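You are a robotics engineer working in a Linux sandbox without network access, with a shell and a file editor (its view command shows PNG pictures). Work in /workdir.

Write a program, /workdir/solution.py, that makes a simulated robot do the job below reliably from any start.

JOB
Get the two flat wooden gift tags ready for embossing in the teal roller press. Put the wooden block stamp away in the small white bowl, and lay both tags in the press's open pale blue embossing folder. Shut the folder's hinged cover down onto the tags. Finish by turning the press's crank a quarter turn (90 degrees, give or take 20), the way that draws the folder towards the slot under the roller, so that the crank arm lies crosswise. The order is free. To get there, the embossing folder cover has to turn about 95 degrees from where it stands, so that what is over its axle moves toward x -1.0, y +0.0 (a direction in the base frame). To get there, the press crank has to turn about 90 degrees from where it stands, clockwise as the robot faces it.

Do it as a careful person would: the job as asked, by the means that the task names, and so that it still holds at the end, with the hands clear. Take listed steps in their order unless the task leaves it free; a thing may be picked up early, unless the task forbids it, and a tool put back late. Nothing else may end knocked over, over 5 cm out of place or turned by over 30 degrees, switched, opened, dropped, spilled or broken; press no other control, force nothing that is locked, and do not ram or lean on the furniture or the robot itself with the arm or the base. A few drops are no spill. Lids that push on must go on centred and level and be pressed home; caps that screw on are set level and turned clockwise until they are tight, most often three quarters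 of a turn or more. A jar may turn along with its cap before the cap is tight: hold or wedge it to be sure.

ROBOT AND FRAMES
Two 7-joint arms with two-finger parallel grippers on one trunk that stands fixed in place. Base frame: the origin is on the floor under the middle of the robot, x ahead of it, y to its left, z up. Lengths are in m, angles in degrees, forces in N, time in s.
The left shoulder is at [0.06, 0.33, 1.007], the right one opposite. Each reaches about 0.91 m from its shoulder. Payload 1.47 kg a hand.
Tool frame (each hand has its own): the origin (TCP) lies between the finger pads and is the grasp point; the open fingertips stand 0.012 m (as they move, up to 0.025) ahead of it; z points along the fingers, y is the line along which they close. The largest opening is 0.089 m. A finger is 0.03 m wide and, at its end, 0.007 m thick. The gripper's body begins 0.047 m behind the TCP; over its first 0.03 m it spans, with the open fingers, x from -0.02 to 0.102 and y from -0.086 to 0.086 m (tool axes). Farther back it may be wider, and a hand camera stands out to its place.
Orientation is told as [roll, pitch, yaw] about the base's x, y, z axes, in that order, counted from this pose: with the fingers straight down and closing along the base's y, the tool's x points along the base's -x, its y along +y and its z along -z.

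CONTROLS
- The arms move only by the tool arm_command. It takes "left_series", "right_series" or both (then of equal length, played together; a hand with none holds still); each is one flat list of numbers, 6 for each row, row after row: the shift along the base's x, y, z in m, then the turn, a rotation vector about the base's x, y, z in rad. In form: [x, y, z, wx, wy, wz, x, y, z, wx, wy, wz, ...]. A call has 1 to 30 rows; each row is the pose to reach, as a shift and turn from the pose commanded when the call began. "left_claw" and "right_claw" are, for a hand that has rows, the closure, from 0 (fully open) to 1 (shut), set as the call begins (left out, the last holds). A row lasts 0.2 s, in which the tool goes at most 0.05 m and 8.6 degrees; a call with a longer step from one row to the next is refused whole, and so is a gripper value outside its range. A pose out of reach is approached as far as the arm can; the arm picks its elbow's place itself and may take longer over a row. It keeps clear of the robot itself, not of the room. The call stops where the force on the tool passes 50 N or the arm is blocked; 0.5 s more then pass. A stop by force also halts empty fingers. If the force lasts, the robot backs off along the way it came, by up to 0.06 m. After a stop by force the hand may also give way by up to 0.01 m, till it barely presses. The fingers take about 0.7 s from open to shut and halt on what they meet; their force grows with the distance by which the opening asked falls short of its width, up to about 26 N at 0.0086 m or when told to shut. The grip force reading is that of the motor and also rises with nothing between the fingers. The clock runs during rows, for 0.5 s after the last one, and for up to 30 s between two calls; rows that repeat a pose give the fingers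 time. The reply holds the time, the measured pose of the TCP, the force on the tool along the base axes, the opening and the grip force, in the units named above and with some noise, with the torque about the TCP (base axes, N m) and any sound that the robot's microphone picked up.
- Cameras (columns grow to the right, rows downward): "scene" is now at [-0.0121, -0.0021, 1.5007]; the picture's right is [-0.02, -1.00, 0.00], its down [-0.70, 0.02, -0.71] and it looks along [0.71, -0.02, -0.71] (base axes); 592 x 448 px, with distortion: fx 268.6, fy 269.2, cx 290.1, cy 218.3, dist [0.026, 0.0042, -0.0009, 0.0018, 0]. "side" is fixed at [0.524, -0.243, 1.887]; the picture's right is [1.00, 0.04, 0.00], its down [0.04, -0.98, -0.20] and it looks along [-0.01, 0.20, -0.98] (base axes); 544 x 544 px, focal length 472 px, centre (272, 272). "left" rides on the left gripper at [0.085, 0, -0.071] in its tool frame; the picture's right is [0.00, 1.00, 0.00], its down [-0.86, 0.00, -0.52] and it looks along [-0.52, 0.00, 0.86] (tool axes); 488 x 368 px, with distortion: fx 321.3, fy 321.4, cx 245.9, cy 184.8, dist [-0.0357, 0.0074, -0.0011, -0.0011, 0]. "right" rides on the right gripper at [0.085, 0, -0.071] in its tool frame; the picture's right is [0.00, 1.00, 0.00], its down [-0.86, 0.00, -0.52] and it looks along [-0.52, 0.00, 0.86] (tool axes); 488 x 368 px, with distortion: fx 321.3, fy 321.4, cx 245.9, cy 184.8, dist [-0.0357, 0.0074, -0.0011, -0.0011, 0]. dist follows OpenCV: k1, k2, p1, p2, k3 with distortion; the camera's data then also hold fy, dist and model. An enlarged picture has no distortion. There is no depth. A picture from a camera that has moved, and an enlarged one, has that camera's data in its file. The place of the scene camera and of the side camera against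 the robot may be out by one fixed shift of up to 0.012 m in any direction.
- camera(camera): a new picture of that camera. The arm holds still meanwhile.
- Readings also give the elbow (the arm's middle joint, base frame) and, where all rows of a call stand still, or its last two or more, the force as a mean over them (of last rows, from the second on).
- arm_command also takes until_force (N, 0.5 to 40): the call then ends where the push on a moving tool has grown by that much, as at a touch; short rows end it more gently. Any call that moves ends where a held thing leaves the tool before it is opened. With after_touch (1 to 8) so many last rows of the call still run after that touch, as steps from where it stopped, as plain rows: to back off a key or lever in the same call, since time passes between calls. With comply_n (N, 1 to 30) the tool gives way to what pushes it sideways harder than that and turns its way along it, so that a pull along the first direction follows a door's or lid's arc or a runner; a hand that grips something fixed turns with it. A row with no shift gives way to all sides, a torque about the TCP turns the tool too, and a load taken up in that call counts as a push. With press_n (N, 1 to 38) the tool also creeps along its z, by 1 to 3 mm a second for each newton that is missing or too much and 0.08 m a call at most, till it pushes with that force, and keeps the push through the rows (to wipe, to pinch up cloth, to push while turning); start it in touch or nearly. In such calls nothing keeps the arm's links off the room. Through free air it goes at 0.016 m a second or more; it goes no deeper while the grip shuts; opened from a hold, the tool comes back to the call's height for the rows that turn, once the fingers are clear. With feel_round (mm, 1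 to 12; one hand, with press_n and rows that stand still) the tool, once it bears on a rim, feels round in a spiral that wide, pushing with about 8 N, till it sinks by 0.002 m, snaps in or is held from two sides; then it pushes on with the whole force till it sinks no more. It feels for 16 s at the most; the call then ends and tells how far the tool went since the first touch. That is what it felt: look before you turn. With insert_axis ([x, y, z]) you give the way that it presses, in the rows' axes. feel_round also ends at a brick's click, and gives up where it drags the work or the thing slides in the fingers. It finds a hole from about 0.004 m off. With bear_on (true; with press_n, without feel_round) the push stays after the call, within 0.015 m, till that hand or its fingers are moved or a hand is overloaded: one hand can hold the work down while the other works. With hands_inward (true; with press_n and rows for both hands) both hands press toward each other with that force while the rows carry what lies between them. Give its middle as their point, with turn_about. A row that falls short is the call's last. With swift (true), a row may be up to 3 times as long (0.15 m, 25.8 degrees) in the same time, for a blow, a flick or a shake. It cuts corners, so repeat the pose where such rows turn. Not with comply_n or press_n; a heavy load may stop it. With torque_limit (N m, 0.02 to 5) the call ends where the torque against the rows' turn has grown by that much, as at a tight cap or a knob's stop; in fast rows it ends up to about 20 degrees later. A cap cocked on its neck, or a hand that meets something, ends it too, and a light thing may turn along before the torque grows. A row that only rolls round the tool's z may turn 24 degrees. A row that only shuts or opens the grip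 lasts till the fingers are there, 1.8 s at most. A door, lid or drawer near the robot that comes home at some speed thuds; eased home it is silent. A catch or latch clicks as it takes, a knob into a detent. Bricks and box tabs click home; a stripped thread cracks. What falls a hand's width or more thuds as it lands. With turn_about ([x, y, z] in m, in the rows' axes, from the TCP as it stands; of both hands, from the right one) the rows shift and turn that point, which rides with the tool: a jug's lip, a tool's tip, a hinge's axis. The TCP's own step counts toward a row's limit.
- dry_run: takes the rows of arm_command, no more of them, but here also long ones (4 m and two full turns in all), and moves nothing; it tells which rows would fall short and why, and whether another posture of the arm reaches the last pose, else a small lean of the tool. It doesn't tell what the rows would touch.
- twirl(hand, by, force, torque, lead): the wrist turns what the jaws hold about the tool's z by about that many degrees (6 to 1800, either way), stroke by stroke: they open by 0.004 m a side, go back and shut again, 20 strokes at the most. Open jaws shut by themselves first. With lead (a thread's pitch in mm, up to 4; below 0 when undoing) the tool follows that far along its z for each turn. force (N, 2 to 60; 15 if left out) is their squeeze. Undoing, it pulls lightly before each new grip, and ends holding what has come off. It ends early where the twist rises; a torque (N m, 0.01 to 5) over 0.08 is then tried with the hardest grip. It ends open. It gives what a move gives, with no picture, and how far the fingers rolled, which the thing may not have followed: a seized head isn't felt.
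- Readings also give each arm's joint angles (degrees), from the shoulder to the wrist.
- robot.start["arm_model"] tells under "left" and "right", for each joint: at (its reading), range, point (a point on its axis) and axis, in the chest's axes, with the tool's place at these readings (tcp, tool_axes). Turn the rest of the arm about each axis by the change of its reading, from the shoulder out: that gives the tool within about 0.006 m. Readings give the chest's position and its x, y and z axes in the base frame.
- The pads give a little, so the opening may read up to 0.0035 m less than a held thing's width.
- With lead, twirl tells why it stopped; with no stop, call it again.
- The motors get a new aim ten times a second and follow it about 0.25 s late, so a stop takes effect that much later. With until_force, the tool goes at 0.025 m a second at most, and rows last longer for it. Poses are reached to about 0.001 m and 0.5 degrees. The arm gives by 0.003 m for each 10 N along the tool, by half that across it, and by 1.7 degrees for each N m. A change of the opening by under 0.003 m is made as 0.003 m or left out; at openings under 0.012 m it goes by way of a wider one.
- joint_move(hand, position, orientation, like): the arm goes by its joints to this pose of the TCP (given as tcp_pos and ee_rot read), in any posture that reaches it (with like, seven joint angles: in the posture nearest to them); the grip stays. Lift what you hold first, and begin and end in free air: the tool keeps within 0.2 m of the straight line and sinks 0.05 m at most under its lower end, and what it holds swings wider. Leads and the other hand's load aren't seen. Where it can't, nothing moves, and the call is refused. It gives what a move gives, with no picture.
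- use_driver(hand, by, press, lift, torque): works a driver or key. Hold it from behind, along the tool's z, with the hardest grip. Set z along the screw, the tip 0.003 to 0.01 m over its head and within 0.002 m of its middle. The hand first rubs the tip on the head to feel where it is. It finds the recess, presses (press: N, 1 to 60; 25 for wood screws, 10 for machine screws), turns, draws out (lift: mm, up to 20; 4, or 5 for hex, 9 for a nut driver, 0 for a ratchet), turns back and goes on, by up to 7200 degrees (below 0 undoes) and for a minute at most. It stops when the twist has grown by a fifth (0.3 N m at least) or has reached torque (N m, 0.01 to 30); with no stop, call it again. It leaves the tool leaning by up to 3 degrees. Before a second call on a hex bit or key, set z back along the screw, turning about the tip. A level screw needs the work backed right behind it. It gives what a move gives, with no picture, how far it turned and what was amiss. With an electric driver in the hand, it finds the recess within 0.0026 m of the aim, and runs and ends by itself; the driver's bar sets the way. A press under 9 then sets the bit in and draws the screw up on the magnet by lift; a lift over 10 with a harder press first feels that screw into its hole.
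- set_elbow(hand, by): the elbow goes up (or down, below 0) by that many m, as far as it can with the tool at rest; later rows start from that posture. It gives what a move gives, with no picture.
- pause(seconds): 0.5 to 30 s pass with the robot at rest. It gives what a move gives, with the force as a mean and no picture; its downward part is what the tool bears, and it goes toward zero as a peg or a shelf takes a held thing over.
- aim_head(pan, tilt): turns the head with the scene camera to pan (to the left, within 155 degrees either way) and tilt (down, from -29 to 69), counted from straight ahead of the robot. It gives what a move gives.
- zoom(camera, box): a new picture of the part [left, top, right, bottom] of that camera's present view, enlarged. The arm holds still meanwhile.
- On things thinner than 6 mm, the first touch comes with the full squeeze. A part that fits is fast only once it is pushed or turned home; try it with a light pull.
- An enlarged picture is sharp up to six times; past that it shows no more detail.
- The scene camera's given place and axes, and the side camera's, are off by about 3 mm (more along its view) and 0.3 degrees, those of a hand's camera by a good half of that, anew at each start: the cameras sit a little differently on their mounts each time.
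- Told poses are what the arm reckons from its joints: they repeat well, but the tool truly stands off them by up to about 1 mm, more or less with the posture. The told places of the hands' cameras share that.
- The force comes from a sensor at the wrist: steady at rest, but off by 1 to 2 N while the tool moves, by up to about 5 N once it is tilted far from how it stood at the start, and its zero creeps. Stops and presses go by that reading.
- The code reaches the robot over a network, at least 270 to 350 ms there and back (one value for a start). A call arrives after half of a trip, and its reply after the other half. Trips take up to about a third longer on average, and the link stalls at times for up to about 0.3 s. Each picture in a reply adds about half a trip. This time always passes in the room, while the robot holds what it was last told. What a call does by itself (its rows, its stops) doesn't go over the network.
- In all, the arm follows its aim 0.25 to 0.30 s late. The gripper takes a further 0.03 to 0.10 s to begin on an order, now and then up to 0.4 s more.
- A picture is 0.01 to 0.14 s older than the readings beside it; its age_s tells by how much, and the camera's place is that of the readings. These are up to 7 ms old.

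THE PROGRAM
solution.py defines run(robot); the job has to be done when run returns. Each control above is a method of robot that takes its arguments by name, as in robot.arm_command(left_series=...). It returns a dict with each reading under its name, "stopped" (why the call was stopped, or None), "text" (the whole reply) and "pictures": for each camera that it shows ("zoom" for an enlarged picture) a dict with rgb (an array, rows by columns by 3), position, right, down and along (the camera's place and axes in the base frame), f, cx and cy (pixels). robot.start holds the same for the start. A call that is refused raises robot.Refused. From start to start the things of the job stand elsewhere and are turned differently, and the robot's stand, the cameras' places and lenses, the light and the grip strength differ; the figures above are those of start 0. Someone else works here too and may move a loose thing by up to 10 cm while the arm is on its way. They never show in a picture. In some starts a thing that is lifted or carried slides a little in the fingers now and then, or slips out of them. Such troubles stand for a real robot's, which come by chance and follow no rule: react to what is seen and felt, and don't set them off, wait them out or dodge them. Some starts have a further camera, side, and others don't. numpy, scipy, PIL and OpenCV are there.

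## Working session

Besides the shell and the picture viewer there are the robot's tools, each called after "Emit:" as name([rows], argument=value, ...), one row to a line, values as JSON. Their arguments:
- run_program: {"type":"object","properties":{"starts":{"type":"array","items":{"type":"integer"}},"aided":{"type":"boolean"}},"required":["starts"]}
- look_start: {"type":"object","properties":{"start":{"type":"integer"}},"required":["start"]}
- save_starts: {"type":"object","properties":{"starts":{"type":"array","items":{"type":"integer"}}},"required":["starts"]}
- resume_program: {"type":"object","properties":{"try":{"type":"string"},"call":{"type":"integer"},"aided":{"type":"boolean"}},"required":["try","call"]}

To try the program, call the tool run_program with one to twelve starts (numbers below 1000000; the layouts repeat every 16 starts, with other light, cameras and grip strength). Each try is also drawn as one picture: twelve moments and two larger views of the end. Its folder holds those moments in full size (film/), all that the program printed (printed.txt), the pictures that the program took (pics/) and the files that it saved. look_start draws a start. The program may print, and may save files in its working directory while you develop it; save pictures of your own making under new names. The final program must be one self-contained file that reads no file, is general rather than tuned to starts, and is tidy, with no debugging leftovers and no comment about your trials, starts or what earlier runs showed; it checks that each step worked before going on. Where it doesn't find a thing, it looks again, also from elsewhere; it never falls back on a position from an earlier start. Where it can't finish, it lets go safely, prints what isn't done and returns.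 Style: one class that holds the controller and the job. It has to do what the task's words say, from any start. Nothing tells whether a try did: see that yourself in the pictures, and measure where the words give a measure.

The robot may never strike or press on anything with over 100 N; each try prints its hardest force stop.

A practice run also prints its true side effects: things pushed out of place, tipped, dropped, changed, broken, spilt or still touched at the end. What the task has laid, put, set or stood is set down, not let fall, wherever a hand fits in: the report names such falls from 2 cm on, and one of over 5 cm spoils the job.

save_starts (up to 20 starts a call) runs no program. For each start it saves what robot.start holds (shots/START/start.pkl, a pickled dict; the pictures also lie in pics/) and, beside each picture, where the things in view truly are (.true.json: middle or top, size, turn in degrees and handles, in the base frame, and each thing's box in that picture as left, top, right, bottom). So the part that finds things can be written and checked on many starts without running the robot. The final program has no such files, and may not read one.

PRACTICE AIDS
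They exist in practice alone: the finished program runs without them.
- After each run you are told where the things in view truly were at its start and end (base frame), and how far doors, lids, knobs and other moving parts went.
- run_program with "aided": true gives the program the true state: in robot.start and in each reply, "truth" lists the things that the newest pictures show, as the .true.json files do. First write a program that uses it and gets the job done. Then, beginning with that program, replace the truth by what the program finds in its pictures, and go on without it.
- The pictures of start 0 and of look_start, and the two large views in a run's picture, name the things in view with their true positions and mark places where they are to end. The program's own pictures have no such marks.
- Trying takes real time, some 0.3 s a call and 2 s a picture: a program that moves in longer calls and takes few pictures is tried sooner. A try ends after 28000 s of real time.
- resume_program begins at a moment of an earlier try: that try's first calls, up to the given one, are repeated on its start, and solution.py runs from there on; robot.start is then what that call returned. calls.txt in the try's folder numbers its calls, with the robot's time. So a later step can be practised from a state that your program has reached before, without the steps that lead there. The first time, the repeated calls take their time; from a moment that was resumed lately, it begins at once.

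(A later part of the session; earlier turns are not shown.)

```bash
cd /workdir; cat dev/p3_vision.py
```

```text
    # ---------------------------------------------------------------- geometry

    @staticmethod
    def turn(roll=0.0, pitch=0.0, yaw=0.0):
        return Rotation.from_euler("xyz", [roll, pitch, yaw], degrees=True).as_matrix()

    def axes(self, pose):
        """The tool's axes at a pose, as columns."""
        return self.turn(*pose[3:]) @ self.DOWN

    @staticmethod
    def box(xs, ys, zs):
        return np.array(list(product(xs, ys, zs)), float)

    def from_press(self, points, press=None):
        press = self.press if press is None else press
        return np.asarray(points, float) @ self.turn(yaw=press[3]).T + press[:3]

    def to_press(self, points):
        return (np.asarray(points, float) - self.press[:3]) @ self.turn(yaw=self.press[3])

    def body(self, kind, size):
        """Corners of a tag or of the stamp about its middle."""
        half = np.asarray(size) / 2
        if kind == "tag":
            return np.array([[x, y, z] for x, y in self.TAG_OUTLINE for z in (-half[2], half[2])])
        return self.box(*zip(-half, half))

    def corners(self, thing):
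        return self.body(thing.kind, thing.size) @ self.turn(yaw=thing.yaw).T + thing.at

    def press_pose(self, pose):
        """A pose that is told in the press's frame, in the base frame."""
        return np.r_[self.from_press(pose[:3]), pose[3], pose[4], pose[5] + self.press[3]]

    # ---------------------------------------------------------------- pictures

    def make_view(self, camera, picture):
        """Undistorts a picture and marks wood and teal in it: +1 is, -1 is not, 0 is hidden."""
        lens = np.array([[picture["f"], 0, picture["cx"]],
                         [0, picture.get("fy", picture["f"]), picture["cy"]], [0, 0, 1.0]])
        rgb = cv2.undistort(np.ascontiguousarray(picture["rgb"]), lens,
                            np.array(picture.get("dist", np.zeros(5)), float))
        soft = cv2.GaussianBlur(rgb.astype(np.float32), (0, 0), 0.8)
        logs, light = np.log(soft + 8), soft.mean(2)
        bright = np.percentile(light, 90)
        if camera not in self.colour_cast:
            chroma = logs - logs[..., 1:2]
            white = (light > 0.7 * bright) & (light < 250) & (np.abs(chroma).max(2) < 0.2)
            self.colour_cast[camera] = np.median(chroma[white], 0) if white.any() else np.zeros(3)
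        red, green, blue = np.moveaxis(logs - self.colour_cast[camera], 2, 0)
        black = (light < 0.3 * bright) & (red - blue < 0.25) & (green - red < 0.2)
        _, blobs = cv2.connectedComponents(black.astype(np.uint8))
        fingers = black & np.isin(blobs, blobs[[0, -1]])
        clear = 1.0 - cv2.dilate(fingers.astype(np.uint8), np.ones((3, 3), np.uint8))
        teal = np.clip((green - red - 0.28) / 0.07, -1, 1) * clear
        seen = clear * (teal < 0)
        warmth = red - blue
        wood = np.min([(warmth - 0.18) / 0.15, (0.48 - green + blue) / 0.05,
                       (red - green - 0.3 * warmth + 0.05) / 0.025], axis=0)
        rotation = np.array([picture["right"], picture["down"], picture["along"]], float)
        return SimpleNamespace(
            eye=np.array(picture["position"], float), matrix=lens @ rotation, f=lens[0, 0],
            seen=seen.astype(np.float32), shade=green.astype(np.float32),
            wood=(np.clip(wood, -1, 1) * seen).astype(np.float32), teal=teal.astype(np.float32))

    @staticmethod
    def project(view, points):
        rays = (np.asarray(points, float) - view.eye) @ view.matrix.T
        return rays[..., :2] / np.maximum(rays[..., 2:], 0.005)

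    @staticmethod
    def unproject(view, pixel, height):
        ray = np.linalg.solve(view.matrix, [pixel[0], pixel[1], 1.0])
        return view.eye + ray * (height - view.eye[2]) / min(ray[2], -0.05)

    @staticmethod
    def sample(image, pixels):
        return map_coordinates(image, [pixels[..., 1], pixels[..., 0]], order=1, cval=0.0)

    def plan_view(self, view, images, height, cell):
        """Redraws images as seen from above on a level plane; also gives each cell's place."""
        rows, columns = view.seen.shape
        frame = np.array([self.unproject(view, pixel, height)[:2]
                          for pixel in product((0, columns), (0, rows))])
        low = np.maximum(frame.min(0), view.eye[:2] - 0.5)
        high = np.maximum(np.minimum(frame.max(0), view.eye[:2] + 0.5), low + 0.15)
        places = np.stack(np.meshgrid(np.arange(low[0], high[0], cell),
                                      np.arange(low[1], high[1], cell), [height]), -1)[:, :, 0]
        pixels = self.project(view, places).astype(np.float32)
        return places, [cv2.remap(image, pixels, None, cv2.INTER_LINEAR) for image in images]

    @staticmethod
    def peaks(score, floor, spacing, count):
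        score, found = score.copy(), []
        while len(found) < count and score.max() > floor:
            row, column = np.unravel_index(score.argmax(), score.shape)
            found.append((row, column))
            cv2.circle(score, (int(column), int(row)), int(spacing), float(floor), -1)
        return found

    @staticmethod
    def climb(score, start, steps, rounds=250):
        """Maximises score near start; steps give the scale of each variable."""
        start, steps = np.asarray(start, float), np.asarray(steps, float)
        simplex = np.vstack([np.zeros(len(start)), np.eye(len(start))])
        best = minimize(lambda u: -score(start + u * steps), simplex[0], method="Nelder-Mead",
                        options=dict(initial_simplex=simplex, xatol=0.03, fatol=1e9, maxfev=rounds))
        return start + best.x * steps, -best.fun

    # ---------------------------------------------------------------- seeing the press

    def press_parts(self, cover, crank):
        """Convex parts from back to front as (is teal, corners), in the press's frame."""
        feed = np.array([0, self.FEED_PER_DEGREE * crank, 0])
        ring = [(np.cos(a), np.sin(a)) for a in np.linspace(0, 2 * np.pi, 10, endpoint=False)]
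        profile = [(0.046, 0.006), (0.035, 0.102), (0.029, 0.111), (0.024, 0.1155)]

        def plate(side):
            return np.array([[side * x, hand * y, z] for x in (0.079, 0.093)
                             for hand in (-1, 1) for y, z in profile])

        def rod(xs, height, radius):
            points = np.array([[x, radius * c, height + radius * s] for x in xs for c, s in ring])
            return points @ self.turn(roll=crank).T + [0, 0, self.CRANK_AXIS[2]]

        def leaf(spans, half_width, half_depth):
            points = self.box([-s for s in spans], (-half_width, half_width),
                              (-half_depth, half_depth))
            return points @ self.turn(pitch=cover).T + self.HINGE + feed

        arm = (-0.116, -0.108)
        return [(True, plate(1)),
                (False, self.box((-0.079, 0.079), (-0.205, 0.205), (0, 0.04))),
                (False, leaf((0, self.COVER_LENGTH), 0.083, 0.001)),
                (True, leaf((0.127, 0.133), 0.018, 0.0015)),
                (False, rod((-0.079, 0.079), 0, 0.02)),
                (True, self.box((-0.079, 0.079), (-0.019, 0.019), (0.101, 0.111))),
                (True, plate(-1)),
                (False, rod((-0.108, -0.095), 0, 0.015)),
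                (False, np.vstack([rod(arm, 0, 0.012), rod(arm, self.CRANK_RADIUS, 0.009)])),
                (True, rod((-0.165, -0.12), self.CRANK_RADIUS, 0.0105))]

    def teal_match(self, view, parts, press):
        """Teal pixels less other pixels under the drawn model, and the drawn area."""
        drawn = np.zeros(view.teal.shape, np.uint8)
        rotation = self.turn(yaw=press[3])
        for teal, points in parts:
            pixels = np.clip(self.project(view, points @ rotation.T + press[:3]), -2000, 2000)
            cv2.fillConvexPoly(drawn, cv2.convexHull(np.round(pixels * 16).astype(np.int32)),
                               255 * teal, cv2.LINE_AA, 4)
        x, y, w, h = cv2.boundingRect(drawn)
        drawn = drawn[y:y + h, x:x + w]
        return float((view.teal[y:y + h, x:x + w] * drawn).sum()) / 255, float(drawn.sum()) / 255

    def fit_press(self, views, guess, free_height=False):
        """Refines the press's [x, y, z, yaw]; also gives the share of the model that matches."""
        parts = self.press_parts(self.cover, self.crank)
        free = [0, 1, 2, 3] if free_height else [0, 1, 3]
        press = np.array(guess, float)

        def match(values):
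            press[free] = values
            return sum(self.teal_match(view, parts, press)[0] for view in views)

        for step in (0.008, 0.002):
            press[free], best = self.climb(match, press[free], np.array([1, 1, 1, 400])[free] * step)
        return press, best / (1 + sum(self.teal_match(view, parts, press)[1] for view in views))

    def spot_press(self, view):
        """Looks for the press anywhere in a view; gives guesses, each with its quality."""
        _, _, stats, middles = cv2.connectedComponentsWithStats((view.teal > 0).astype(np.uint8))
        parts = self.press_parts(self.cover, self.crank)
        for blob in 1 + np.argsort(-stats[1:, cv2.CC_STAT_AREA])[:2]:
            x, y, _ = self.unproject(view, middles[blob], self.DESK_HEIGHT + 0.09)
            guesses = [np.array([x + dx, y + dy, self.DESK_HEIGHT, yaw]) for dx, dy, yaw in
                       product((-0.02, 0.01, 0.04, 0.07), (-0.02, 0, 0.02), range(-40, 41, 10))]
            yield self.fit_press([view], max(guesses, key=lambda g: self.teal_match(view, parts, g)[0]))

    def read_angle(self, view, part):
        """The cover's or the crank's angle that fits the view best, or None if it is hidden."""
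        angles = np.arange(0, 100, 1.0) if part == "cover" else np.arange(-20, 200, 1.0)
        states = [(a, self.crank) if part == "cover" else (self.cover, a) for a in angles]
        scores = np.array([self.teal_match(view, self.press_parts(*state), self.press)[0]
                           for state in states])
        return angles[scores.argmax()] if scores.max() - np.median(scores) > 40 else None

    # ---------------------------------------------------------------- seeing loose things

    def rim_samples(self, view, corners):
        """Pixels just inside and just outside the outline of a convex body."""
        hull = cv2.convexHull(self.project(view, corners).astype(np.float32))[:, 0].astype(float)
        sides = np.roll(hull, -1, 0) - hull
        lengths = np.linalg.norm(sides, axis=1) + 1e-9
        ends = np.cumsum(lengths)
        along = (np.arange(72) + 0.5) / 72 * ends[-1]
        side = np.searchsorted(ends, along)
        way = sides[side] / lengths[side, None]
        points = hull[side] + way * (along - ends[side] + lengths[side])[:, None]
        scale = view.f / np.linalg.norm(corners.mean(0) - view.eye)
        offsets = (np.array([0.0004, 0.0015, 0.0035]) * scale + 0.5)[:, None, None]
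        outward = way[:, ::-1] * [1, -1]
        return points - offsets * outward, points + offsets * outward

    def contrast(self, view, corners):
        inside, outside = self.rim_samples(view, corners)
        return (self.sample(view.wood, inside).mean() - self.sample(view.wood, outside).mean()) / 2

    def match_quality(self, view, corners):
        """The share of an outline that parts wood from something else; hidden parts count half."""
        inside, outside = (pixels[1] for pixels in self.rim_samples(view, corners))
        hidden = self.sample(view.seen, inside) < 0.5
        middle = inside.mean(0)
        filled = self.sample(view.wood, np.array([middle + (inside - middle) * share
                                                  for share in (0.2, 0.5, 0.8)]))
        if hidden.mean() > 0.55 or (filled < -0.5).mean() > 0.2 or (filled > 0).mean() < 0.35:
            return 0.0
        wood_in, wood_out = self.sample(view.wood, inside), self.sample(view.wood, outside)
        brighter = self.sample(view.shade, inside) - self.sample(view.shade, outside)
        edge = (wood_in > -0.3) & ((wood_in - wood_out > 0.8) | ((wood_out > 0) & (brighter > 0.15)))
        return float(np.where(hidden, 0.5, edge).mean())

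    def fit_resting(self, view, kind, size, place, yaw, floor):
        """Fits a thing that lies level, its middle within a few millimetres of place's height."""
        body = self.body(kind, size)
        sight = (place - view.eye) / (place - view.eye)[2]

        def middle(v):
            return np.array([v[0], v[1], place[2]]) + sight * np.clip(v[3], -0.004, 0.004)

        def corners(v):
            return body @ self.turn(yaw=v[2]).T + middle(v)

        def match(v):
            return self.contrast(view, corners(v)) - 1500 * v[3] ** 2

        values = [place[0], place[1], yaw, 0]
        for step in (0.003, 0.001):
            values, score = self.climb(match, values, [step, step, 1500 * step, 0.001], 120)
        return SimpleNamespace(kind=kind, size=np.array(size), at=np.r_[middle(values)[:2], place[2]],
                               yaw=values[2], floor=floor, downhill=None, score=score,
                               quality=self.match_quality(view, corners(values)))

    def fit_leaning(self, view, kind, size, place, yaw, downhill):
        """Fits a thing that has one edge on the table and another up against something."""
        body = self.body(kind, size)

        def corners(v):
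            points = Rotation.from_rotvec([-v[4], v[3], 0]).apply(body @ self.turn(yaw=v[2]).T)
            return points + [v[0], v[1], self.press[2] - points[:, 2].min()]

        def match(v):
            return self.contrast(view, corners(v))

        def refine(values):
            for step in (0.006, 0.002):
                values, score = self.climb(match, values, step * np.array([1, 1, 1500, 30, 30]), 150)
            return score, values

        score, values = max((refine([*place[:2], heading, *downhill[:2] * slope])
                             for heading, slope in product((yaw, yaw + 180), (0.4, 0.8))),
                            key=lambda fit: fit[0])
        points, slope = corners(values), np.hypot(*values[3:])
        propped = slope > 0.2 and (self.walls(points, 0.01) > self.press[2] + 0.03).any()
        return SimpleNamespace(kind=kind, size=np.array(size), at=points.mean(0), yaw=values[2],
                               floor=self.press[2], downhill=np.r_[values[3:], 0] / slope,
                               score=score - 0.05, quality=propped * self.match_quality(view, points))

    def wood_patches(self, view, outline, height, count):
        """Places and headings at which a flat outline covers wood and is ringed by none."""
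        cell, radius = 0.003, 22
        places, (wood,) = self.plan_view(view, [view.wood], height, cell)
        yaws, scores = np.arange(0, 180, 10), []
        for yaw in yaws:
            shape = np.zeros((2 * radius + 1,) * 2, np.uint8)
            points = outline @ self.turn(yaw=yaw)[:2, :2].T / cell + radius
            cv2.fillConvexPoly(shape, cv2.convexHull(np.round(points * 16).astype(np.int32)),
                               1, shift=4)
            ring = cv2.dilate(shape, np.ones((5, 5), np.uint8)) - shape
            kernel = (0.6 * shape / shape.sum() - 0.4 * ring / ring.sum()).astype(np.float32)
            scores.append(cv2.filter2D(wood, -1, kernel, borderType=cv2.BORDER_CONSTANT))
        scores = np.array(scores)
        return [(places[row, column], yaws[scores[:, row, column].argmax()])
                for row, column in self.peaks(scores.max(0), 0.4, 8, count)]

    def support(self, place):
        """Height of the press's bed or of the table at a place."""
        x, y, _ = self.to_press(place)
        on_press = abs(x) < 0.079 and abs(y) < 0.205
        return self.press[2] + (self.FOLDER[2] if on_press else 0.0)

    def sight_things(self, view):
        """Fits tags and stamps to the patches of wood on the table and on the press."""
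        stamp_outline = self.box((-0.027, 0.027), (-0.017, 0.017), [0])[:, :2]
        for level in (self.press[2], self.press[2] + self.FOLDER[2]):
            for place, yaw in self.wood_patches(view, self.TAG_OUTLINE, level + self.TAG[2] / 2, 4):
                if abs(self.support(place) - level) < 0.01:
                    for heading in (yaw, yaw + 180):
                        yield self.fit_resting(view, "tag", self.TAG, place, heading, level)
            for place, _ in self.wood_patches(view, stamp_outline, level + 0.017, 6):
                if abs(self.support(place) - level) < 0.01:
                    floor = level + self.BOWL_FLOOR * self.in_bowl(place)
                    for size, height, doubt in self.STAMP_RESTS:
                        body = self.body("stamp", size)
                        at = self.unproject(view, self.project(view, place), floor + height)
                        yaw = max(range(0, 180, 15), key=lambda a: self.contrast(
                            view, body @ self.turn(yaw=a).T + at))
                        stamp = self.fit_resting(view, "stamp", size, at, yaw, floor)
                        stamp.score -= doubt
                        yield stamp
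        ways = np.array([self.turn(yaw=yaw)[:, 0] for yaw in range(0, 360, 5)])
        for kind, size, outline in (("tag", self.TAG, 0.85 * self.TAG_OUTLINE),
                                    ("stamp", self.STAMP_RESTS[0][0], stamp_outline)):
            for place, yaw in self.wood_patches(view, outline, self.press[2] + 0.022, 4):
                walled = self.walls(place + 0.055 * ways, 0) > self.press[2] + 0.03
                if 0.05 < walled.mean() < 0.55 or self.in_bowl(place):
                    uphill = walled @ ways + 1e-3 * ways[0]
                    yield self.fit_leaning(view, kind, size, place, yaw,
                                           -uphill / np.linalg.norm(uphill))

    @staticmethod
    def sift(sightings):
        """The best sightings that make up one stamp and two tags, each in a place of its own."""
        things, room = [], {"stamp": 1, "tag": 2}
        for new in sorted(sightings, key=lambda thing: -thing.quality - thing.score):
            if new.quality > 0.68 and room[new.kind] and all(
                    np.linalg.norm((new.at - thing.at)[:2]) > 0.035 for thing in things):
                room[new.kind] -= 1
                things.append(new)
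        return things

    def see_bowl(self, view):
        """Finds the bowl's rim as a ring of edges that face one middle; gives that and a score."""
        cell, radius = 0.001, 54
        places, (shade, seen, wood) = self.plan_view(
            view, [view.shade, view.seen, view.wood], self.press[2] + self.BOWL_HEIGHT, cell)
        plain = cv2.erode(((seen > 0.99) & (wood < 0)).astype(np.uint8),
                          np.ones((7, 7), np.uint8)).astype(np.float32)
        down, across = np.gradient(cv2.GaussianBlur(shade, (0, 0), 1.0))
        slope = across + 1j * down
        facing = plain * slope ** 2 / (np.abs(slope) ** 2 + 0.008 ** 2)
        y, x = np.mgrid[-radius:radius + 1, -radius:radius + 1]
        ring = np.exp(-0.5 * ((np.hypot(x, y) * cell - self.BOWL_RADIUS + 0.001) / 0.0015) ** 2)
        ring /= ring.sum()
        bearing = 2 * np.arctan2(y, x)

        def gather(image, kernel):
            return cv2.filter2D(image.astype(np.float32), -1, kernel.astype(np.float32),
                                borderType=cv2.BORDER_CONSTANT)

        score = ((gather(facing.real, ring * np.cos(bearing))
                  + gather(facing.imag, ring * np.sin(bearing)))
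                 / np.maximum(gather(plain, ring), 0.6))
        score -= 0.3 * np.linalg.norm((places - view.eye)[..., :2], axis=2) ** 2
        score[(np.abs(self.to_press(places)[..., :2]) < [0.11, 0.235]).all(2)] = 0
        best = np.unravel_index(score.argmax(), score.shape)
        return places[best].copy(), score[best]

    def in_bowl(self, place):
        return self.bowl is not None and np.linalg.norm(place[:2] - self.bowl[:2]) < 0.03
```

```bash
cd /workdir; sed -n 1,290p dev/p4_job.py
```

```text
    # ---------------------------------------------------------------- finding things

    def find_press(self):
        """Spots the press from afar, then measures it from two close views."""
        pictures = self.robot.start["pictures"]
        views = [self.make_view(camera, picture) for camera, picture in pictures.items()]
        for pan in (0, -40, 40, 0):
            guesses = [guess for view in views for guess in self.spot_press(view)]
            for self.press, quality in sorted(guesses, key=lambda guess: -guess[1])[:3]:
                if quality > 0.4 and self.measure_press():
                    return
            self.call("aim_head", pan=pan, tilt=45)
            views = [self.look(camera) for camera in ("scene", "left", "right")]
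        raise RuntimeError("the press is not to be seen")

    def measure_press(self):
        self.rest("right")
        views = []
        for pose in self.WATCH_POSES:
            self.travel("left", self.within_reach("left", self.press_pose(pose)))
            views.append(self.look("left"))
            self.press, quality = self.fit_press(views, self.press, free_height=len(views) > 1)
        self.watch_bias = self.fit_press(views[1:], self.press)[0] - self.press
        return quality > 0.55

    def check_press(self):
        """Follows the press if it has been moved."""
        view = self.look("left")
        seen, quality = self.fit_press([view], self.press + self.watch_bias)
        shift = seen - self.watch_bias - self.press
        if quality < 0.4 or np.linalg.norm(shift[:2]) > 0.008 or abs(shift[3]) > 3:
            self.press = max([(seen, quality), *self.spot_press(view)], key=lambda g: g[1])[0]
            if not self.measure_press():
                raise RuntimeError("the press has gone out of sight")

    def look_at(self, place):
        """The right hand's view of a place that is told in the press's frame."""
        distance = 0.27 if place[2] else 0.34
        self.travel("right", self.view_pose("right", self.from_press(place), distance))
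        self.set_fingers("right", self.WIDE)
        return self.look("right")

    def survey(self):
        """Looks at place after place until the bowl, the stamp and both tags are plainly seen."""
        sightings, bowl_score = [], 0.0
        for place in self.SEARCH_PLACES:
            view = self.look_at(place)
            bowl, score = self.see_bowl(view)
            if score > max(bowl_score, 0.58):
                self.bowl, bowl_score = bowl, score
            sightings += self.sight_things(view)
            self.things = self.sift(sightings)
            if bowl_score > 0.65 and sum(thing.quality > 0.87 for thing in self.things) == 3:
                return

    def find_again(self, thing):
        """Updates a thing from the hand's present view; gives how far it was off, or None."""
        view = self.look("right")
        if thing.downhill is None:
            seen = self.fit_resting(view, thing.kind, thing.size, thing.at, thing.yaw, thing.floor)
        else:
            seen = self.fit_leaning(view, thing.kind, thing.size, thing.at, thing.yaw, thing.downhill)
        if seen.quality < 0.9:
            others = [other.at for other in self.things if other is not thing]
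            rivals = [new for new in self.sift([seen, *self.sight_things(view)])
                      if new.kind == thing.kind and new.quality > 0.78
                      and all(np.linalg.norm(new.at - at) > 0.03 for at in others)]
            unmoved = np.linalg.norm(seen.at - thing.at) < 0.007 and seen.score > 0.22
            if rivals:
                seen = rivals[0]
            elif not (unmoved and thing.quality > 0.8):
                return None
        turned = np.radians(abs((seen.yaw - thing.yaw + 90) % 180 - 90))
        shift = np.linalg.norm(seen.at - thing.at)
        miss = shift + 0.03 * turned if seen.downhill is None else shift / 2
        vars(thing).update(vars(seen), quality=max(seen.quality, thing.quality))
        return miss

    # ---------------------------------------------------------------- picking up

    def tip_pose(self, place, opening, roll, lean, yaw):
        """The pose that has the fingertips about a place, their lowest corner level with it."""
        pose = np.r_[place, roll, lean, yaw].astype(float)
        axes = self.axes(pose)
        pose[:3] -= axes[:, 2] * self.tip_ahead(opening)
        return self.raised(pose, np.abs(axes[2, :2]) @ [0.015, opening / 2 + 0.007])

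    def grip_options(self, thing):
        """Ways to pinch a thing, plainest first. Only the stamp is tall enough for a rolled hand."""
        is_tag = thing.kind == "tag"
        bearing, now = self.bearing("right", thing.at), self.pose("right")[5]
        if thing.downhill is None:
            sides = [(thing.yaw + 90 * quarter, thing.size[1 - quarter % 2])
                     for quarter in range(0, 4, 1 + is_tag)]
        else:
            sides = [] if is_tag else [(heading, 0.058) for heading in range(0, 360, 30)]
        options = []
        for (heading, width), roll, lean, slide, (gap, margin) in product(
                sides,
                (0,) if is_tag else (0, -9, 9, -16, 16, -22, 22, -28, 28),
                range(-12, 13, 4) if is_tag else range(-30, 31, 5),
                (0, -0.012, 0.012, -0.022, 0.022) if is_tag else (0, -0.008, 0.008),
                ((0.016, 0.006), (0.012, 0.004), (0.008, 0.002))):
            yaw = (heading - bearing + 22) % 360 + bearing - 382
            cost = (abs(roll) * 0.2 + abs(lean) * (0.25 if is_tag else 0.08) + abs(slide) * 90
                    - margin * 500 + width * 100 + (abs(yaw - now) + abs(yaw + 30)) / 150)
            on_chamfer = slide * np.cos(np.radians(heading - thing.yaw)) > 0.013
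            bites = abs(roll) * width < 0.9 and (roll == 0 or gap > 0.01) and not on_chamfer
            if bites and yaw > max(bearing - 320, -285):
                options.append((cost, (roll, lean, yaw), slide, width, width + gap, margin))
        return [option[1:] for option in sorted(options)]

    def plan_grip(self, thing):
        """The plainest grip that is in reach and clear of everything else, or None."""
        top = thing.at[2] + thing.size[2] / 2
        for angles, slide, width, opening, margin in self.grip_options(thing):
            level = max(top - 0.015 - 0.0005 * abs(angles[0]), thing.floor + 0.002)
            place = np.r_[thing.at[:2], thing.floor if thing.kind == "tag" else level]
            pose = self.tip_pose(place + self.turn(yaw=angles[2])[:, 0] * slide, opening, *angles)
            if (max(self.stretch("right", self.raised(pose, h)) for h in (0, 0.03)) < self.REACH
                    and self.headroom(pose, self.hand_points(opening), margin, thing) > -0.0005):
                return SimpleNamespace(pose=pose, opening=opening, width=width)
        return None

    def strokes(self, tag):
        """From where to where the fingertips could go to get a tag into the open.

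        A flat tag is drawn along by its face. One that leans is pushed sideways, so that it
        slides down.
        """
        if tag.downhill is None:
            top = tag.at + [0, 0, tag.size[2] / 2]
            for length, yaw in product((0.03, 0.05, 0.08, 0.12), range(0, 360, 30)):
                way = self.turn(yaw=yaw)[:, 0]
                if self.slide_helps(tag, length * way):
                    for lead in (0, 0.018):
                        yield top + lead * way, top + (lead + 1.1 * length) * way
        else:
            across = np.cross(tag.downhill, [0, 0, 1])
            ways = sorted((across, -across), key=lambda way: way[0] * self.to_press(tag.at)[0])
            for out, way in product((0, 0.006, 0.012, 0.018), ways):
                end = np.r_[tag.at[:2], tag.floor + 0.006] + out * tag.downhill
                yield end - (((self.corners(tag) - tag.at) @ way).max() + 0.045) * way, end

    def plan_drag(self, tag):
        """First and last pose of the plainest stroke that the shut hand has room for, or None."""
        bearing, shape = self.bearing("right", tag.at), self.hand_points(0)
        stances = sorted(product(bearing - np.arange(30, 300, 15), range(-30, 31, 5)),
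                         key=lambda stance: abs(stance[1]) + abs(stance[0] - bearing) / 50)
        for stroke, (yaw, lean) in ((s, stance) for s in self.strokes(tag) for stance in stances):
            corner = self.turn(yaw=yaw)[:, 0] * 0.014 * np.sign(lean) * (tag.downhill is None)
            poses = [self.tip_pose(place - corner, 0, 0, lean, yaw)
                     for place in np.linspace(*stroke, 5)]
            if all(self.stretch("right", self.raised(pose, 0.02)) < self.REACH
                   and self.headroom(pose, shape, 0.003, tag) > -0.001 for pose in poses):
                return poses[0], poses[-1]
        return None

    def slide_helps(self, tag, shift):
        """Whether a shift is free, stays on the support and ends in place or at a roomy grip."""
        home = tag.at
        try:
            for share in (0.3, 0.65, 1.0):
                tag.at = home + share * shift
                if (self.terrain(self.corners(tag), 0, tag).max() > tag.floor + 0.002
                        or self.support(tag.at + 0.5 * shift) < tag.floor - 0.01
                        or self.to_press(tag.at)[0] < min(-0.1, self.to_press(home)[0])):
                    return False
            if self.in_folder(tag):
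                return True
            grip = self.plan_grip(tag)
            return grip is not None and grip.opening > grip.width + 0.015
        finally:
            tag.at = home

    def drag(self, tag):
        """Slides a tag out of a tight spot, or off what it leans on, with the shut fingers."""
        for _ in range(3):
            stroke = self.plan_drag(tag)
            if stroke is None:
                return
            start, end = stroke
            self.travel("right", self.within_reach("right", self.raised(start, 0.08)))
            miss = 0 if tag.downhill is not None else self.find_again(tag)
            if miss is None:
                return
            if miss < 0.008:
                break
        else:
            return
        self.set_fingers("right", 0)
        if tag.downhill is None:
            self.travel("right", self.raised(start, 0.02))
            self.move("right", self.raised(start, -0.025), step=0.003, until_force=3)
            for pose in self.between([start, end], 0.02, 90):
                pose[2] = self.pose("right")[2]
                self.move("right", pose, step=0.0012, press_n=6)
        elif self.move("right", start, step=0.005, until_force=3):
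            self.move("right", end, step=0.004, until_force=6)
        self.move("right", self.raised(self.pose("right"), 0.025), step=0.01)

    def approach(self, thing):
        """Closes in on a thing, looking at every stage; gives the grip, or None if there is none."""
        near, arrived = False, False
        for _ in range(7):
            grip = self.plan_grip(thing)
            if grip is None:
                break
            off = np.abs(self.pose("right") - grip.pose)
            if (not near or off[:2].max() > 0.012 or off[3:].max() > 8
                    or abs(grip.opening - self.opening("right")) > 0.002):
                self.travel("right", self.within_reach("right", self.raised(grip.pose, 0.08)))
                self.set_fingers("right", grip.opening)
            if arrived:
                return grip
            low = self.raised(grip.pose, 0.012 + thing.size[2])
            if near and not self.move("right", low, step=0.005, until_force=6):
                break
            miss = self.find_again(thing)
            if miss is None:
                break
            arrived, near = near and miss < 0.004, miss < 0.015
        return None

    def pick_up(self, thing):
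        grip = self.approach(thing)
        if grip is None:
            if thing.kind == "tag" and self.plan_grip(thing) is None:
                self.drag(thing)
            return False
        self.move("right", self.raised(grip.pose, 0.008 if thing.kind == "tag" else 0.018))
        if thing.kind == "tag":
            self.move("right", self.raised(grip.pose, -0.007), step=0.002, until_force=3)
            growth = self.tip_ahead(grip.width) - self.tip_ahead(self.opening("right"))
            self.move("right", self.raised(self.pose("right"), growth - 0.0003))
        else:
            self.move("right", grip.pose, step=0.005, until_force=4)
        self.set_fingers("right", 0)
        pose = self.pose("right")
        if self.opening("right") < (grip.width - 0.004 if thing.kind == "tag" else 0.015):
            self.let_go(grip.opening)
            return False
        if thing.kind == "tag":
            felt = pose[2] - self.tip_pose([0, 0, thing.floor], grip.width, 0, pose[4], 0)[2]
            self.press[2] += felt
            thing.at[2] += felt
            thing.floor += felt
        shape = (self.corners(thing) - pose[:3]) @ self.axes(pose)
        shape[:, 1] -= (shape[:, 1].min() + shape[:, 1].max()) / 2
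        self.things = [other for other in self.things if other is not thing]
        self.held = SimpleNamespace(kind=thing.kind, shape=shape, width=self.opening("right"),
                                    lean=pose[4], sole=thing.at[2] - thing.size[2] / 2 - thing.floor)
        return True

    def holding(self):
        return self.held is not None and self.opening("right") > 0.008

    def let_go(self, opening):
        self.set_fingers("right", opening)
        self.held = None
        self.move("right", self.raised(self.pose("right"), 0.03), step=0.01)

    # ---------------------------------------------------------------- carrying

    def skim(self, waypoints):
        """Poses along waypoints, each raised just enough for hand and load to pass.

        The stamp can sag in the fingers, so it gets more room, and it stays above the bowl's rim.
        """
        shape = np.vstack([self.hand_points(self.held.width),
                           self.held.shape + [0, 0, self.held.sole]])
        poses = np.array([waypoints[0], *self.between(waypoints, 0.02, 7.4)])
        heights = [pose[2] - self.headroom(pose, shape, min(0.001 + 0.003 * index, 0.007))
                   for index, pose in enumerate(poses)]
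        poses[:, 2] = maximum_filter1d(heights, 3) + 0.012
        if self.held.kind == "stamp":
            over_rim = self.load_pose([0, 0, self.press[2] + self.BOWL_HEIGHT], *poses[0, 3:])[2]
            poses[:, 2] = np.maximum(poses[:, 2] + 0.006, over_rim + 0.018)
        return poses

    def carry(self, goal):
        """Takes the load low over the table to above a pose, round the other things."""
        start = self.pose("right")
        ways = []
        for x, y in product((-0.1, -0.05, 0, 0.05), np.arange(-0.56, -0.26, 0.04)):
            place = self.from_press([x, y, 0])
            yaw = min(goal[5], self.bearing("right", place) - 22)
            via = np.r_[place[:2], start[2], 0, start[4], yaw]
            poses = self.skim([start, via, goal])
            steps = np.linalg.norm(np.diff(poses[:, :2], axis=0), axis=1)
```

```bash
cd /workdir; sed -n 290,560p dev/p4_job.py; cat dev/build.sh dev/only_fill.sh
```

```text
            steps = np.linalg.norm(np.diff(poses[:, :2], axis=0), axis=1)
            cost = steps.sum() + 0.01 * len(poses) + 3 * np.abs(np.diff(poses[:, 2])).sum()
            cost += 20 * max(0, max(self.stretch("right", p) for p in poses) - self.REACH)
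            for thing in self.things:
                apart = np.linalg.norm(poses[1:, :2] - thing.at[:2], axis=1)
                cost += 80 * steps @ np.clip(0.09 - apart, 0, None)
            ways.append((cost, poses))
        poses = min(ways, key=lambda way: way[0])[1]
        return (self.move("right", poses[0], step=0.006) and self.holding()
                and self.move("right", *poses[1:]) and self.holding())

    def check_load(self, view):
        """Measures how the load sits between the fingers now."""
        pose, shape = self.pose("right"), self.held.shape
        tip = np.array([0, 0, self.tip_ahead(self.held.width)])

        def slid(values):
            return (shape - tip) @ self.turn(pitch=values[2]).T + tip + [values[0], 0, values[1]]

        def placed(values):
            return slid(values) @ self.axes(pose).T + pose[:3]

        def match(values):
            return self.contrast(view, placed(values))

        values, score = max((self.climb(match, [0, sag, 0], [0.004, 0.003, 4]) for sag in (0, 0.01)),
                            key=lambda fit: fit[1])
        if score > match([0, 0, 0]) + 0.06 and self.match_quality(view, placed(values)) > 0.65:
            self.held.shape = slid(values)

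    def load_pose(self, place, roll, pitch, yaw):
        """The pose that sets the load down with its middle over a place."""
        points = self.held.shape @ self.axes([0, 0, 0, roll, pitch, yaw]).T
        foot = np.r_[(points.min(0) + points.max(0))[:2] / 2, points[:, 2].min() - self.held.sole]
        return np.r_[place - foot, roll, pitch, yaw]

    def set_down(self, pose, gap):
        """Lowers the load till it bears and opens by gap; False if it bore on something higher."""
        above = np.r_[pose[:2], self.pose("right")[2], pose[3:]]
        self.move("right", above, step=0.02)
        self.move("right", self.raised(pose, -0.008), step=0.003, until_force=2.5)
        if not self.holding():
            return False
        if self.pose("right")[2] > pose[2] + 0.022:
            self.move("right", above, step=0.01)
            return False
        self.let_go(self.opening("right") + gap)
        return True

    def put_aside(self):
        """Sets down whatever is still held on the nearest free patch of table, and opens."""
        if self.holding():
            pose = self.pose("right")
            places = self.from_press(self.box((-0.09, -0.03, 0.03), np.arange(-0.6, -0.3, 0.04), [0]))
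            crowding = self.terrain(places, 0.06) - self.press[2]
            place = places[np.argmin(crowding * 1000 + np.linalg.norm(places - pose[:3], axis=1))]
            yaw = min(pose[5], self.bearing("right", place) - 30)
            goal = self.load_pose(place, 0, self.held.lean, yaw)
            if self.carry(goal):
                self.set_down(goal, 0.012)
        if self.holding():
            self.move("right", self.raised(self.pose("right"), -0.15), step=0.004, until_force=2.5)
        if self.held:
            self.let_go(self.held.width + 0.012)

    # ---------------------------------------------------------------- the job

    def stow_stamp(self, stamp):
        """Sets the stamp in the bowl, but not if held askew or end to end: that would wedge."""
        if not self.pick_up(stamp) or self.held.width > 0.04 or stamp.downhill is not None:
            return
        for _ in range(3):
            yaw = min(self.pose("right")[5], self.bearing("right", self.bowl) - 30)
            short = self.turn(yaw=yaw)[:, 0] * 0.03
            if not self.carry(self.load_pose(self.bowl + short, 0, self.held.lean, yaw)):
                return
            view = self.look("right")
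            self.check_load(view)
            bowl, score = self.see_bowl(view)
            if score < 0.5:
                return
            moved, self.bowl = np.linalg.norm(bowl - self.bowl), bowl
            floor = np.r_[bowl[:2], self.press[2] + self.BOWL_FLOOR]
            if moved < 0.02 and self.set_down(self.load_pose(floor, 0, self.held.lean, yaw), 0.012):
                return
            if not self.holding():
                return

    def in_folder(self, tag):
        """Whether a tag lies within the folder, and not so near the hinge that it props the cover."""
        corners = self.to_press(self.corners(tag))
        return bool((np.abs(corners - self.FOLDER)[:, :2] < self.FOLDER_HALF + 0.002).all()
                    and corners[:, 0].max() < self.HINGE[0] - 0.014)

    def free_slot(self):
        """The middle of a free half of the folder, in the press's frame, or None."""
        spans = [self.to_press(self.corners(thing))[:, 1] - self.FOLDER[1]
                 for thing in self.things if thing.floor > self.press[2] + 0.02]
        for y in (0.022, 0.026, -0.046, -0.049, -0.052):
            if all(span.min() > y + 0.041 or span.max() < y - 0.041 for span in spans):
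                return self.FOLDER + [-0.006, y, 0]
        return None

    def plan_laying(self, slot):
        """The most nearly level way to lay the held tag in a slot."""
        shape = self.hand_points(self.held.width + 0.008)
        options = []
        for roll, pitch in product((0, 3, 6, 9), range(-16, 5, 2)):
            pose = self.load_pose(self.from_press(slot), roll, pitch, self.press[3])
            stretch = max(self.stretch("right", self.raised(pose, h)) for h in (0, 0.03))
            cramped = sum(self.headroom(pose, shape, margin) < -0.004 for margin in (0.002, 0.007))
            options.append((roll + abs(pitch - self.held.lean) + 15 * cramped
                            + 3000 * max(0, stretch - self.REACH), pose))
        return min(options, key=lambda option: option[0])[1]

    def lay_tag(self, tag):
        if not self.pick_up(tag):
            return
        slot = self.free_slot()
        if slot is not None and self.carry(self.plan_laying(slot)):
            self.check_load(self.look("right"))
            self.set_down(self.plan_laying(slot), 0.008)

    def in_place(self, thing):
        return self.in_folder(thing) if thing.kind == "tag" else self.in_bowl(thing.at)

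    def misplaced(self):
        """The things to move next. With no slot free, those are what lies on the press."""
        things = [thing for thing in self.things if not self.in_place(thing)]
        if self.free_slot() is None and any(thing.kind == "tag" for thing in things):
            on_press = [thing for thing in self.things if thing.floor > self.press[2] + 0.02]
            return [thing for thing in on_press if not self.in_place(thing)] or on_press
        return things

    def fill_folder(self):
        """Stows the stamp and lays the tags, one thing at a time, until a survey finds all done."""
        tried = []

        def rank(thing):
            setbacks = sum(np.linalg.norm(thing.at - place) < 0.015 for place in tried)
            return (setbacks // 2, thing.quality < 0.8, thing.kind == "tag",
                    self.plan_grip(thing) is None, -self.to_press(thing.at)[1])

        for _ in range(24):
            self.check_press()
            self.survey()
            pending = self.misplaced()
            if not pending and len(self.things) == 3:
                return
            if pending and self.bowl is not None:
                thing = min(pending, key=rank)
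                tried.append(thing.at.copy())
                if thing.kind == "stamp":
                    self.stow_stamp(thing)
                else:
                    self.lay_tag(thing)
                self.put_aside()
        raise RuntimeError("the stamp and the tags could not all be found and placed")

    def cover_pose(self, angle, back=0.0):
        """The pose that has the cover's free edge loosely between the fingertips."""
        roll = np.interp(angle, [10, 70, 95], [60, 35, 28])
        depth = np.interp(angle, [6, 14], [0.008, 0.014])
        edge = self.HINGE + self.turn(pitch=angle) @ [depth / 2 - self.COVER_LENGTH, -0.04, 0]
        pose = np.r_[edge, roll, 0, -90]
        ahead = depth / 2 * np.cos(np.radians(roll - 90 + angle)) - self.tip_ahead(0.026)
        pose[:3] += self.axes(pose)[:, 2] * (ahead - back)
        return self.press_pose(pose)

    def swing_cover(self, goal):
        """Leads the cover to an angle by its edge, lets go and reads where it stands."""
        start = max(self.cover, 14)
        self.travel("right", self.cover_pose(start, 0.06))
        self.set_fingers("right", 0.026)
        if self.move("right", self.cover_pose(start), step=0.005, until_force=4):
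            self.move("right", *map(self.cover_pose, np.linspace(start, goal, 30)[1:]), until_force=6)
        away = self.pose("right")
        away[:3] += self.turn(pitch=goal + 3, yaw=self.press[3]) @ [-0.03, 0, 0]
        self.move("right", away, step=0.005)
        self.rest("right")
        self.read_cover()

    def read_cover(self):
        angle = self.read_angle(self.look("left"), "cover")
        if angle is not None:
            self.cover = self.COVER_OPEN if abs(angle - self.COVER_OPEN) < 5 else angle

    def shut_cover(self):
        """Shuts the cover after a last look at the tags. If it stays ajar, it is opened again."""
        self.check_press()
        self.read_cover()
        for attempt in range(7):
            if self.cover > 85:
                seen = self.sift(self.sight_things(self.look_at(self.SEARCH_PLACES[0])))
                if sum(thing.kind == "tag" and self.in_folder(thing) for thing in seen) < 2:
                    self.fill_folder()
                self.swing_cover(6)
            else:
                self.swing_cover(97)
            if self.cover < (9 if attempt < 3 else 13):
                return
        raise RuntimeError("the cover does not stay shut")

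    def crank_pose(self, angle, back=0.0):
        """The pose that has the crank's handle loosely between the fingers."""
        handle = self.CRANK_AXIS + self.turn(roll=angle) @ [0, 0, self.CRANK_RADIUS]
        pose = np.r_[handle, 0.54 * angle, 0, 0]
        pose[:3] -= self.axes(pose)[:, 2] * (0.005 + back)
        return self.press_pose(pose)

    def turn_crank(self):
        self.rest("left")
        for _ in range(4):
            self.travel("left", self.within_reach("left", self.press_pose(self.WATCH_POSES[0])))
            angle = self.read_angle(self.look("left"), "crank")
            if angle is not None and abs(angle - self.crank) > 5:
                self.crank = angle
            if angle is not None and abs(angle - 90) < 12:
                return
            end = 96 if self.crank < 90 else 84
            self.travel("left", self.crank_pose(self.crank, 0.08))
            self.set_fingers("left", 0.05)
            if self.move("left", self.crank_pose(self.crank), step=0.01, until_force=5):
                self.set_fingers("left", 0.029)
                for self.crank in np.linspace(self.crank, end, 5)[1:]:
                    if not self.move("left", self.crank_pose(self.crank), step=0.004, until_force=25):
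                        break
                self.set_fingers("left", 0.045)
            self.move("left", self.crank_pose(self.crank, 0.045), step=0.015)
        raise RuntimeError("the crank does not stand crosswise")

    def stand_down(self):
        """Leaves nothing in the fingers and the hands above the work."""
        try:
            self.put_aside()
            for hand in ("right", "left"):
                pose = self.pose(hand)
                if self.press is not None and pose[2] < self.press[2] + 0.22:
                    self.move(hand, self.within_reach(hand, self.raised(pose, 0.1)), until_force=10)
        except self.robot.Refused as refusal:
            print("The hands stay where they are:", refusal)

    def run(self):
        steps = [("find the press", self.find_press),
                 ("put the stamp in the bowl and the tags in the folder", self.fill_folder),
                 ("shut the cover", self.shut_cover), ("turn the crank", self.turn_crank)]
        try:
            while steps:
                steps[0][1]()
                steps.pop(0)
            print("Done: stamp in the bowl, tags under the cover, crank crosswise.")
        except (RuntimeError, self.robot.Refused) as trouble:
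            print(f"Stopped, as {trouble}. Not done:", "; ".join(name for name, _ in steps))
            self.stand_down()


def run(robot):
    TagEmbosser(robot).run()
#!/bin/sh
cd /workdir
cat dev/p1_head.py > solution.py; echo >> solution.py
cat dev/p2_motion.py | sed '1{/^$/d}' >> solution.py; cat dev/p3_vision.py dev/p4_job.py >> solution.py
[ "$1" = final ] || cat dev/hooks.py >> solution.py
python3 -m py_compile solution.py
dev/build.sh; cat >> solution.py <<'F'
def run(robot):
    d=Dev(robot)
    try:
        d.find_press(); d.fill_folder()
    except Exception: _log(_tb.format_exc()); print(_tb.format_exc()[-100:])
F
sed -i "s/for _ in range(24):/for _ in range($1):/" solution.py
```

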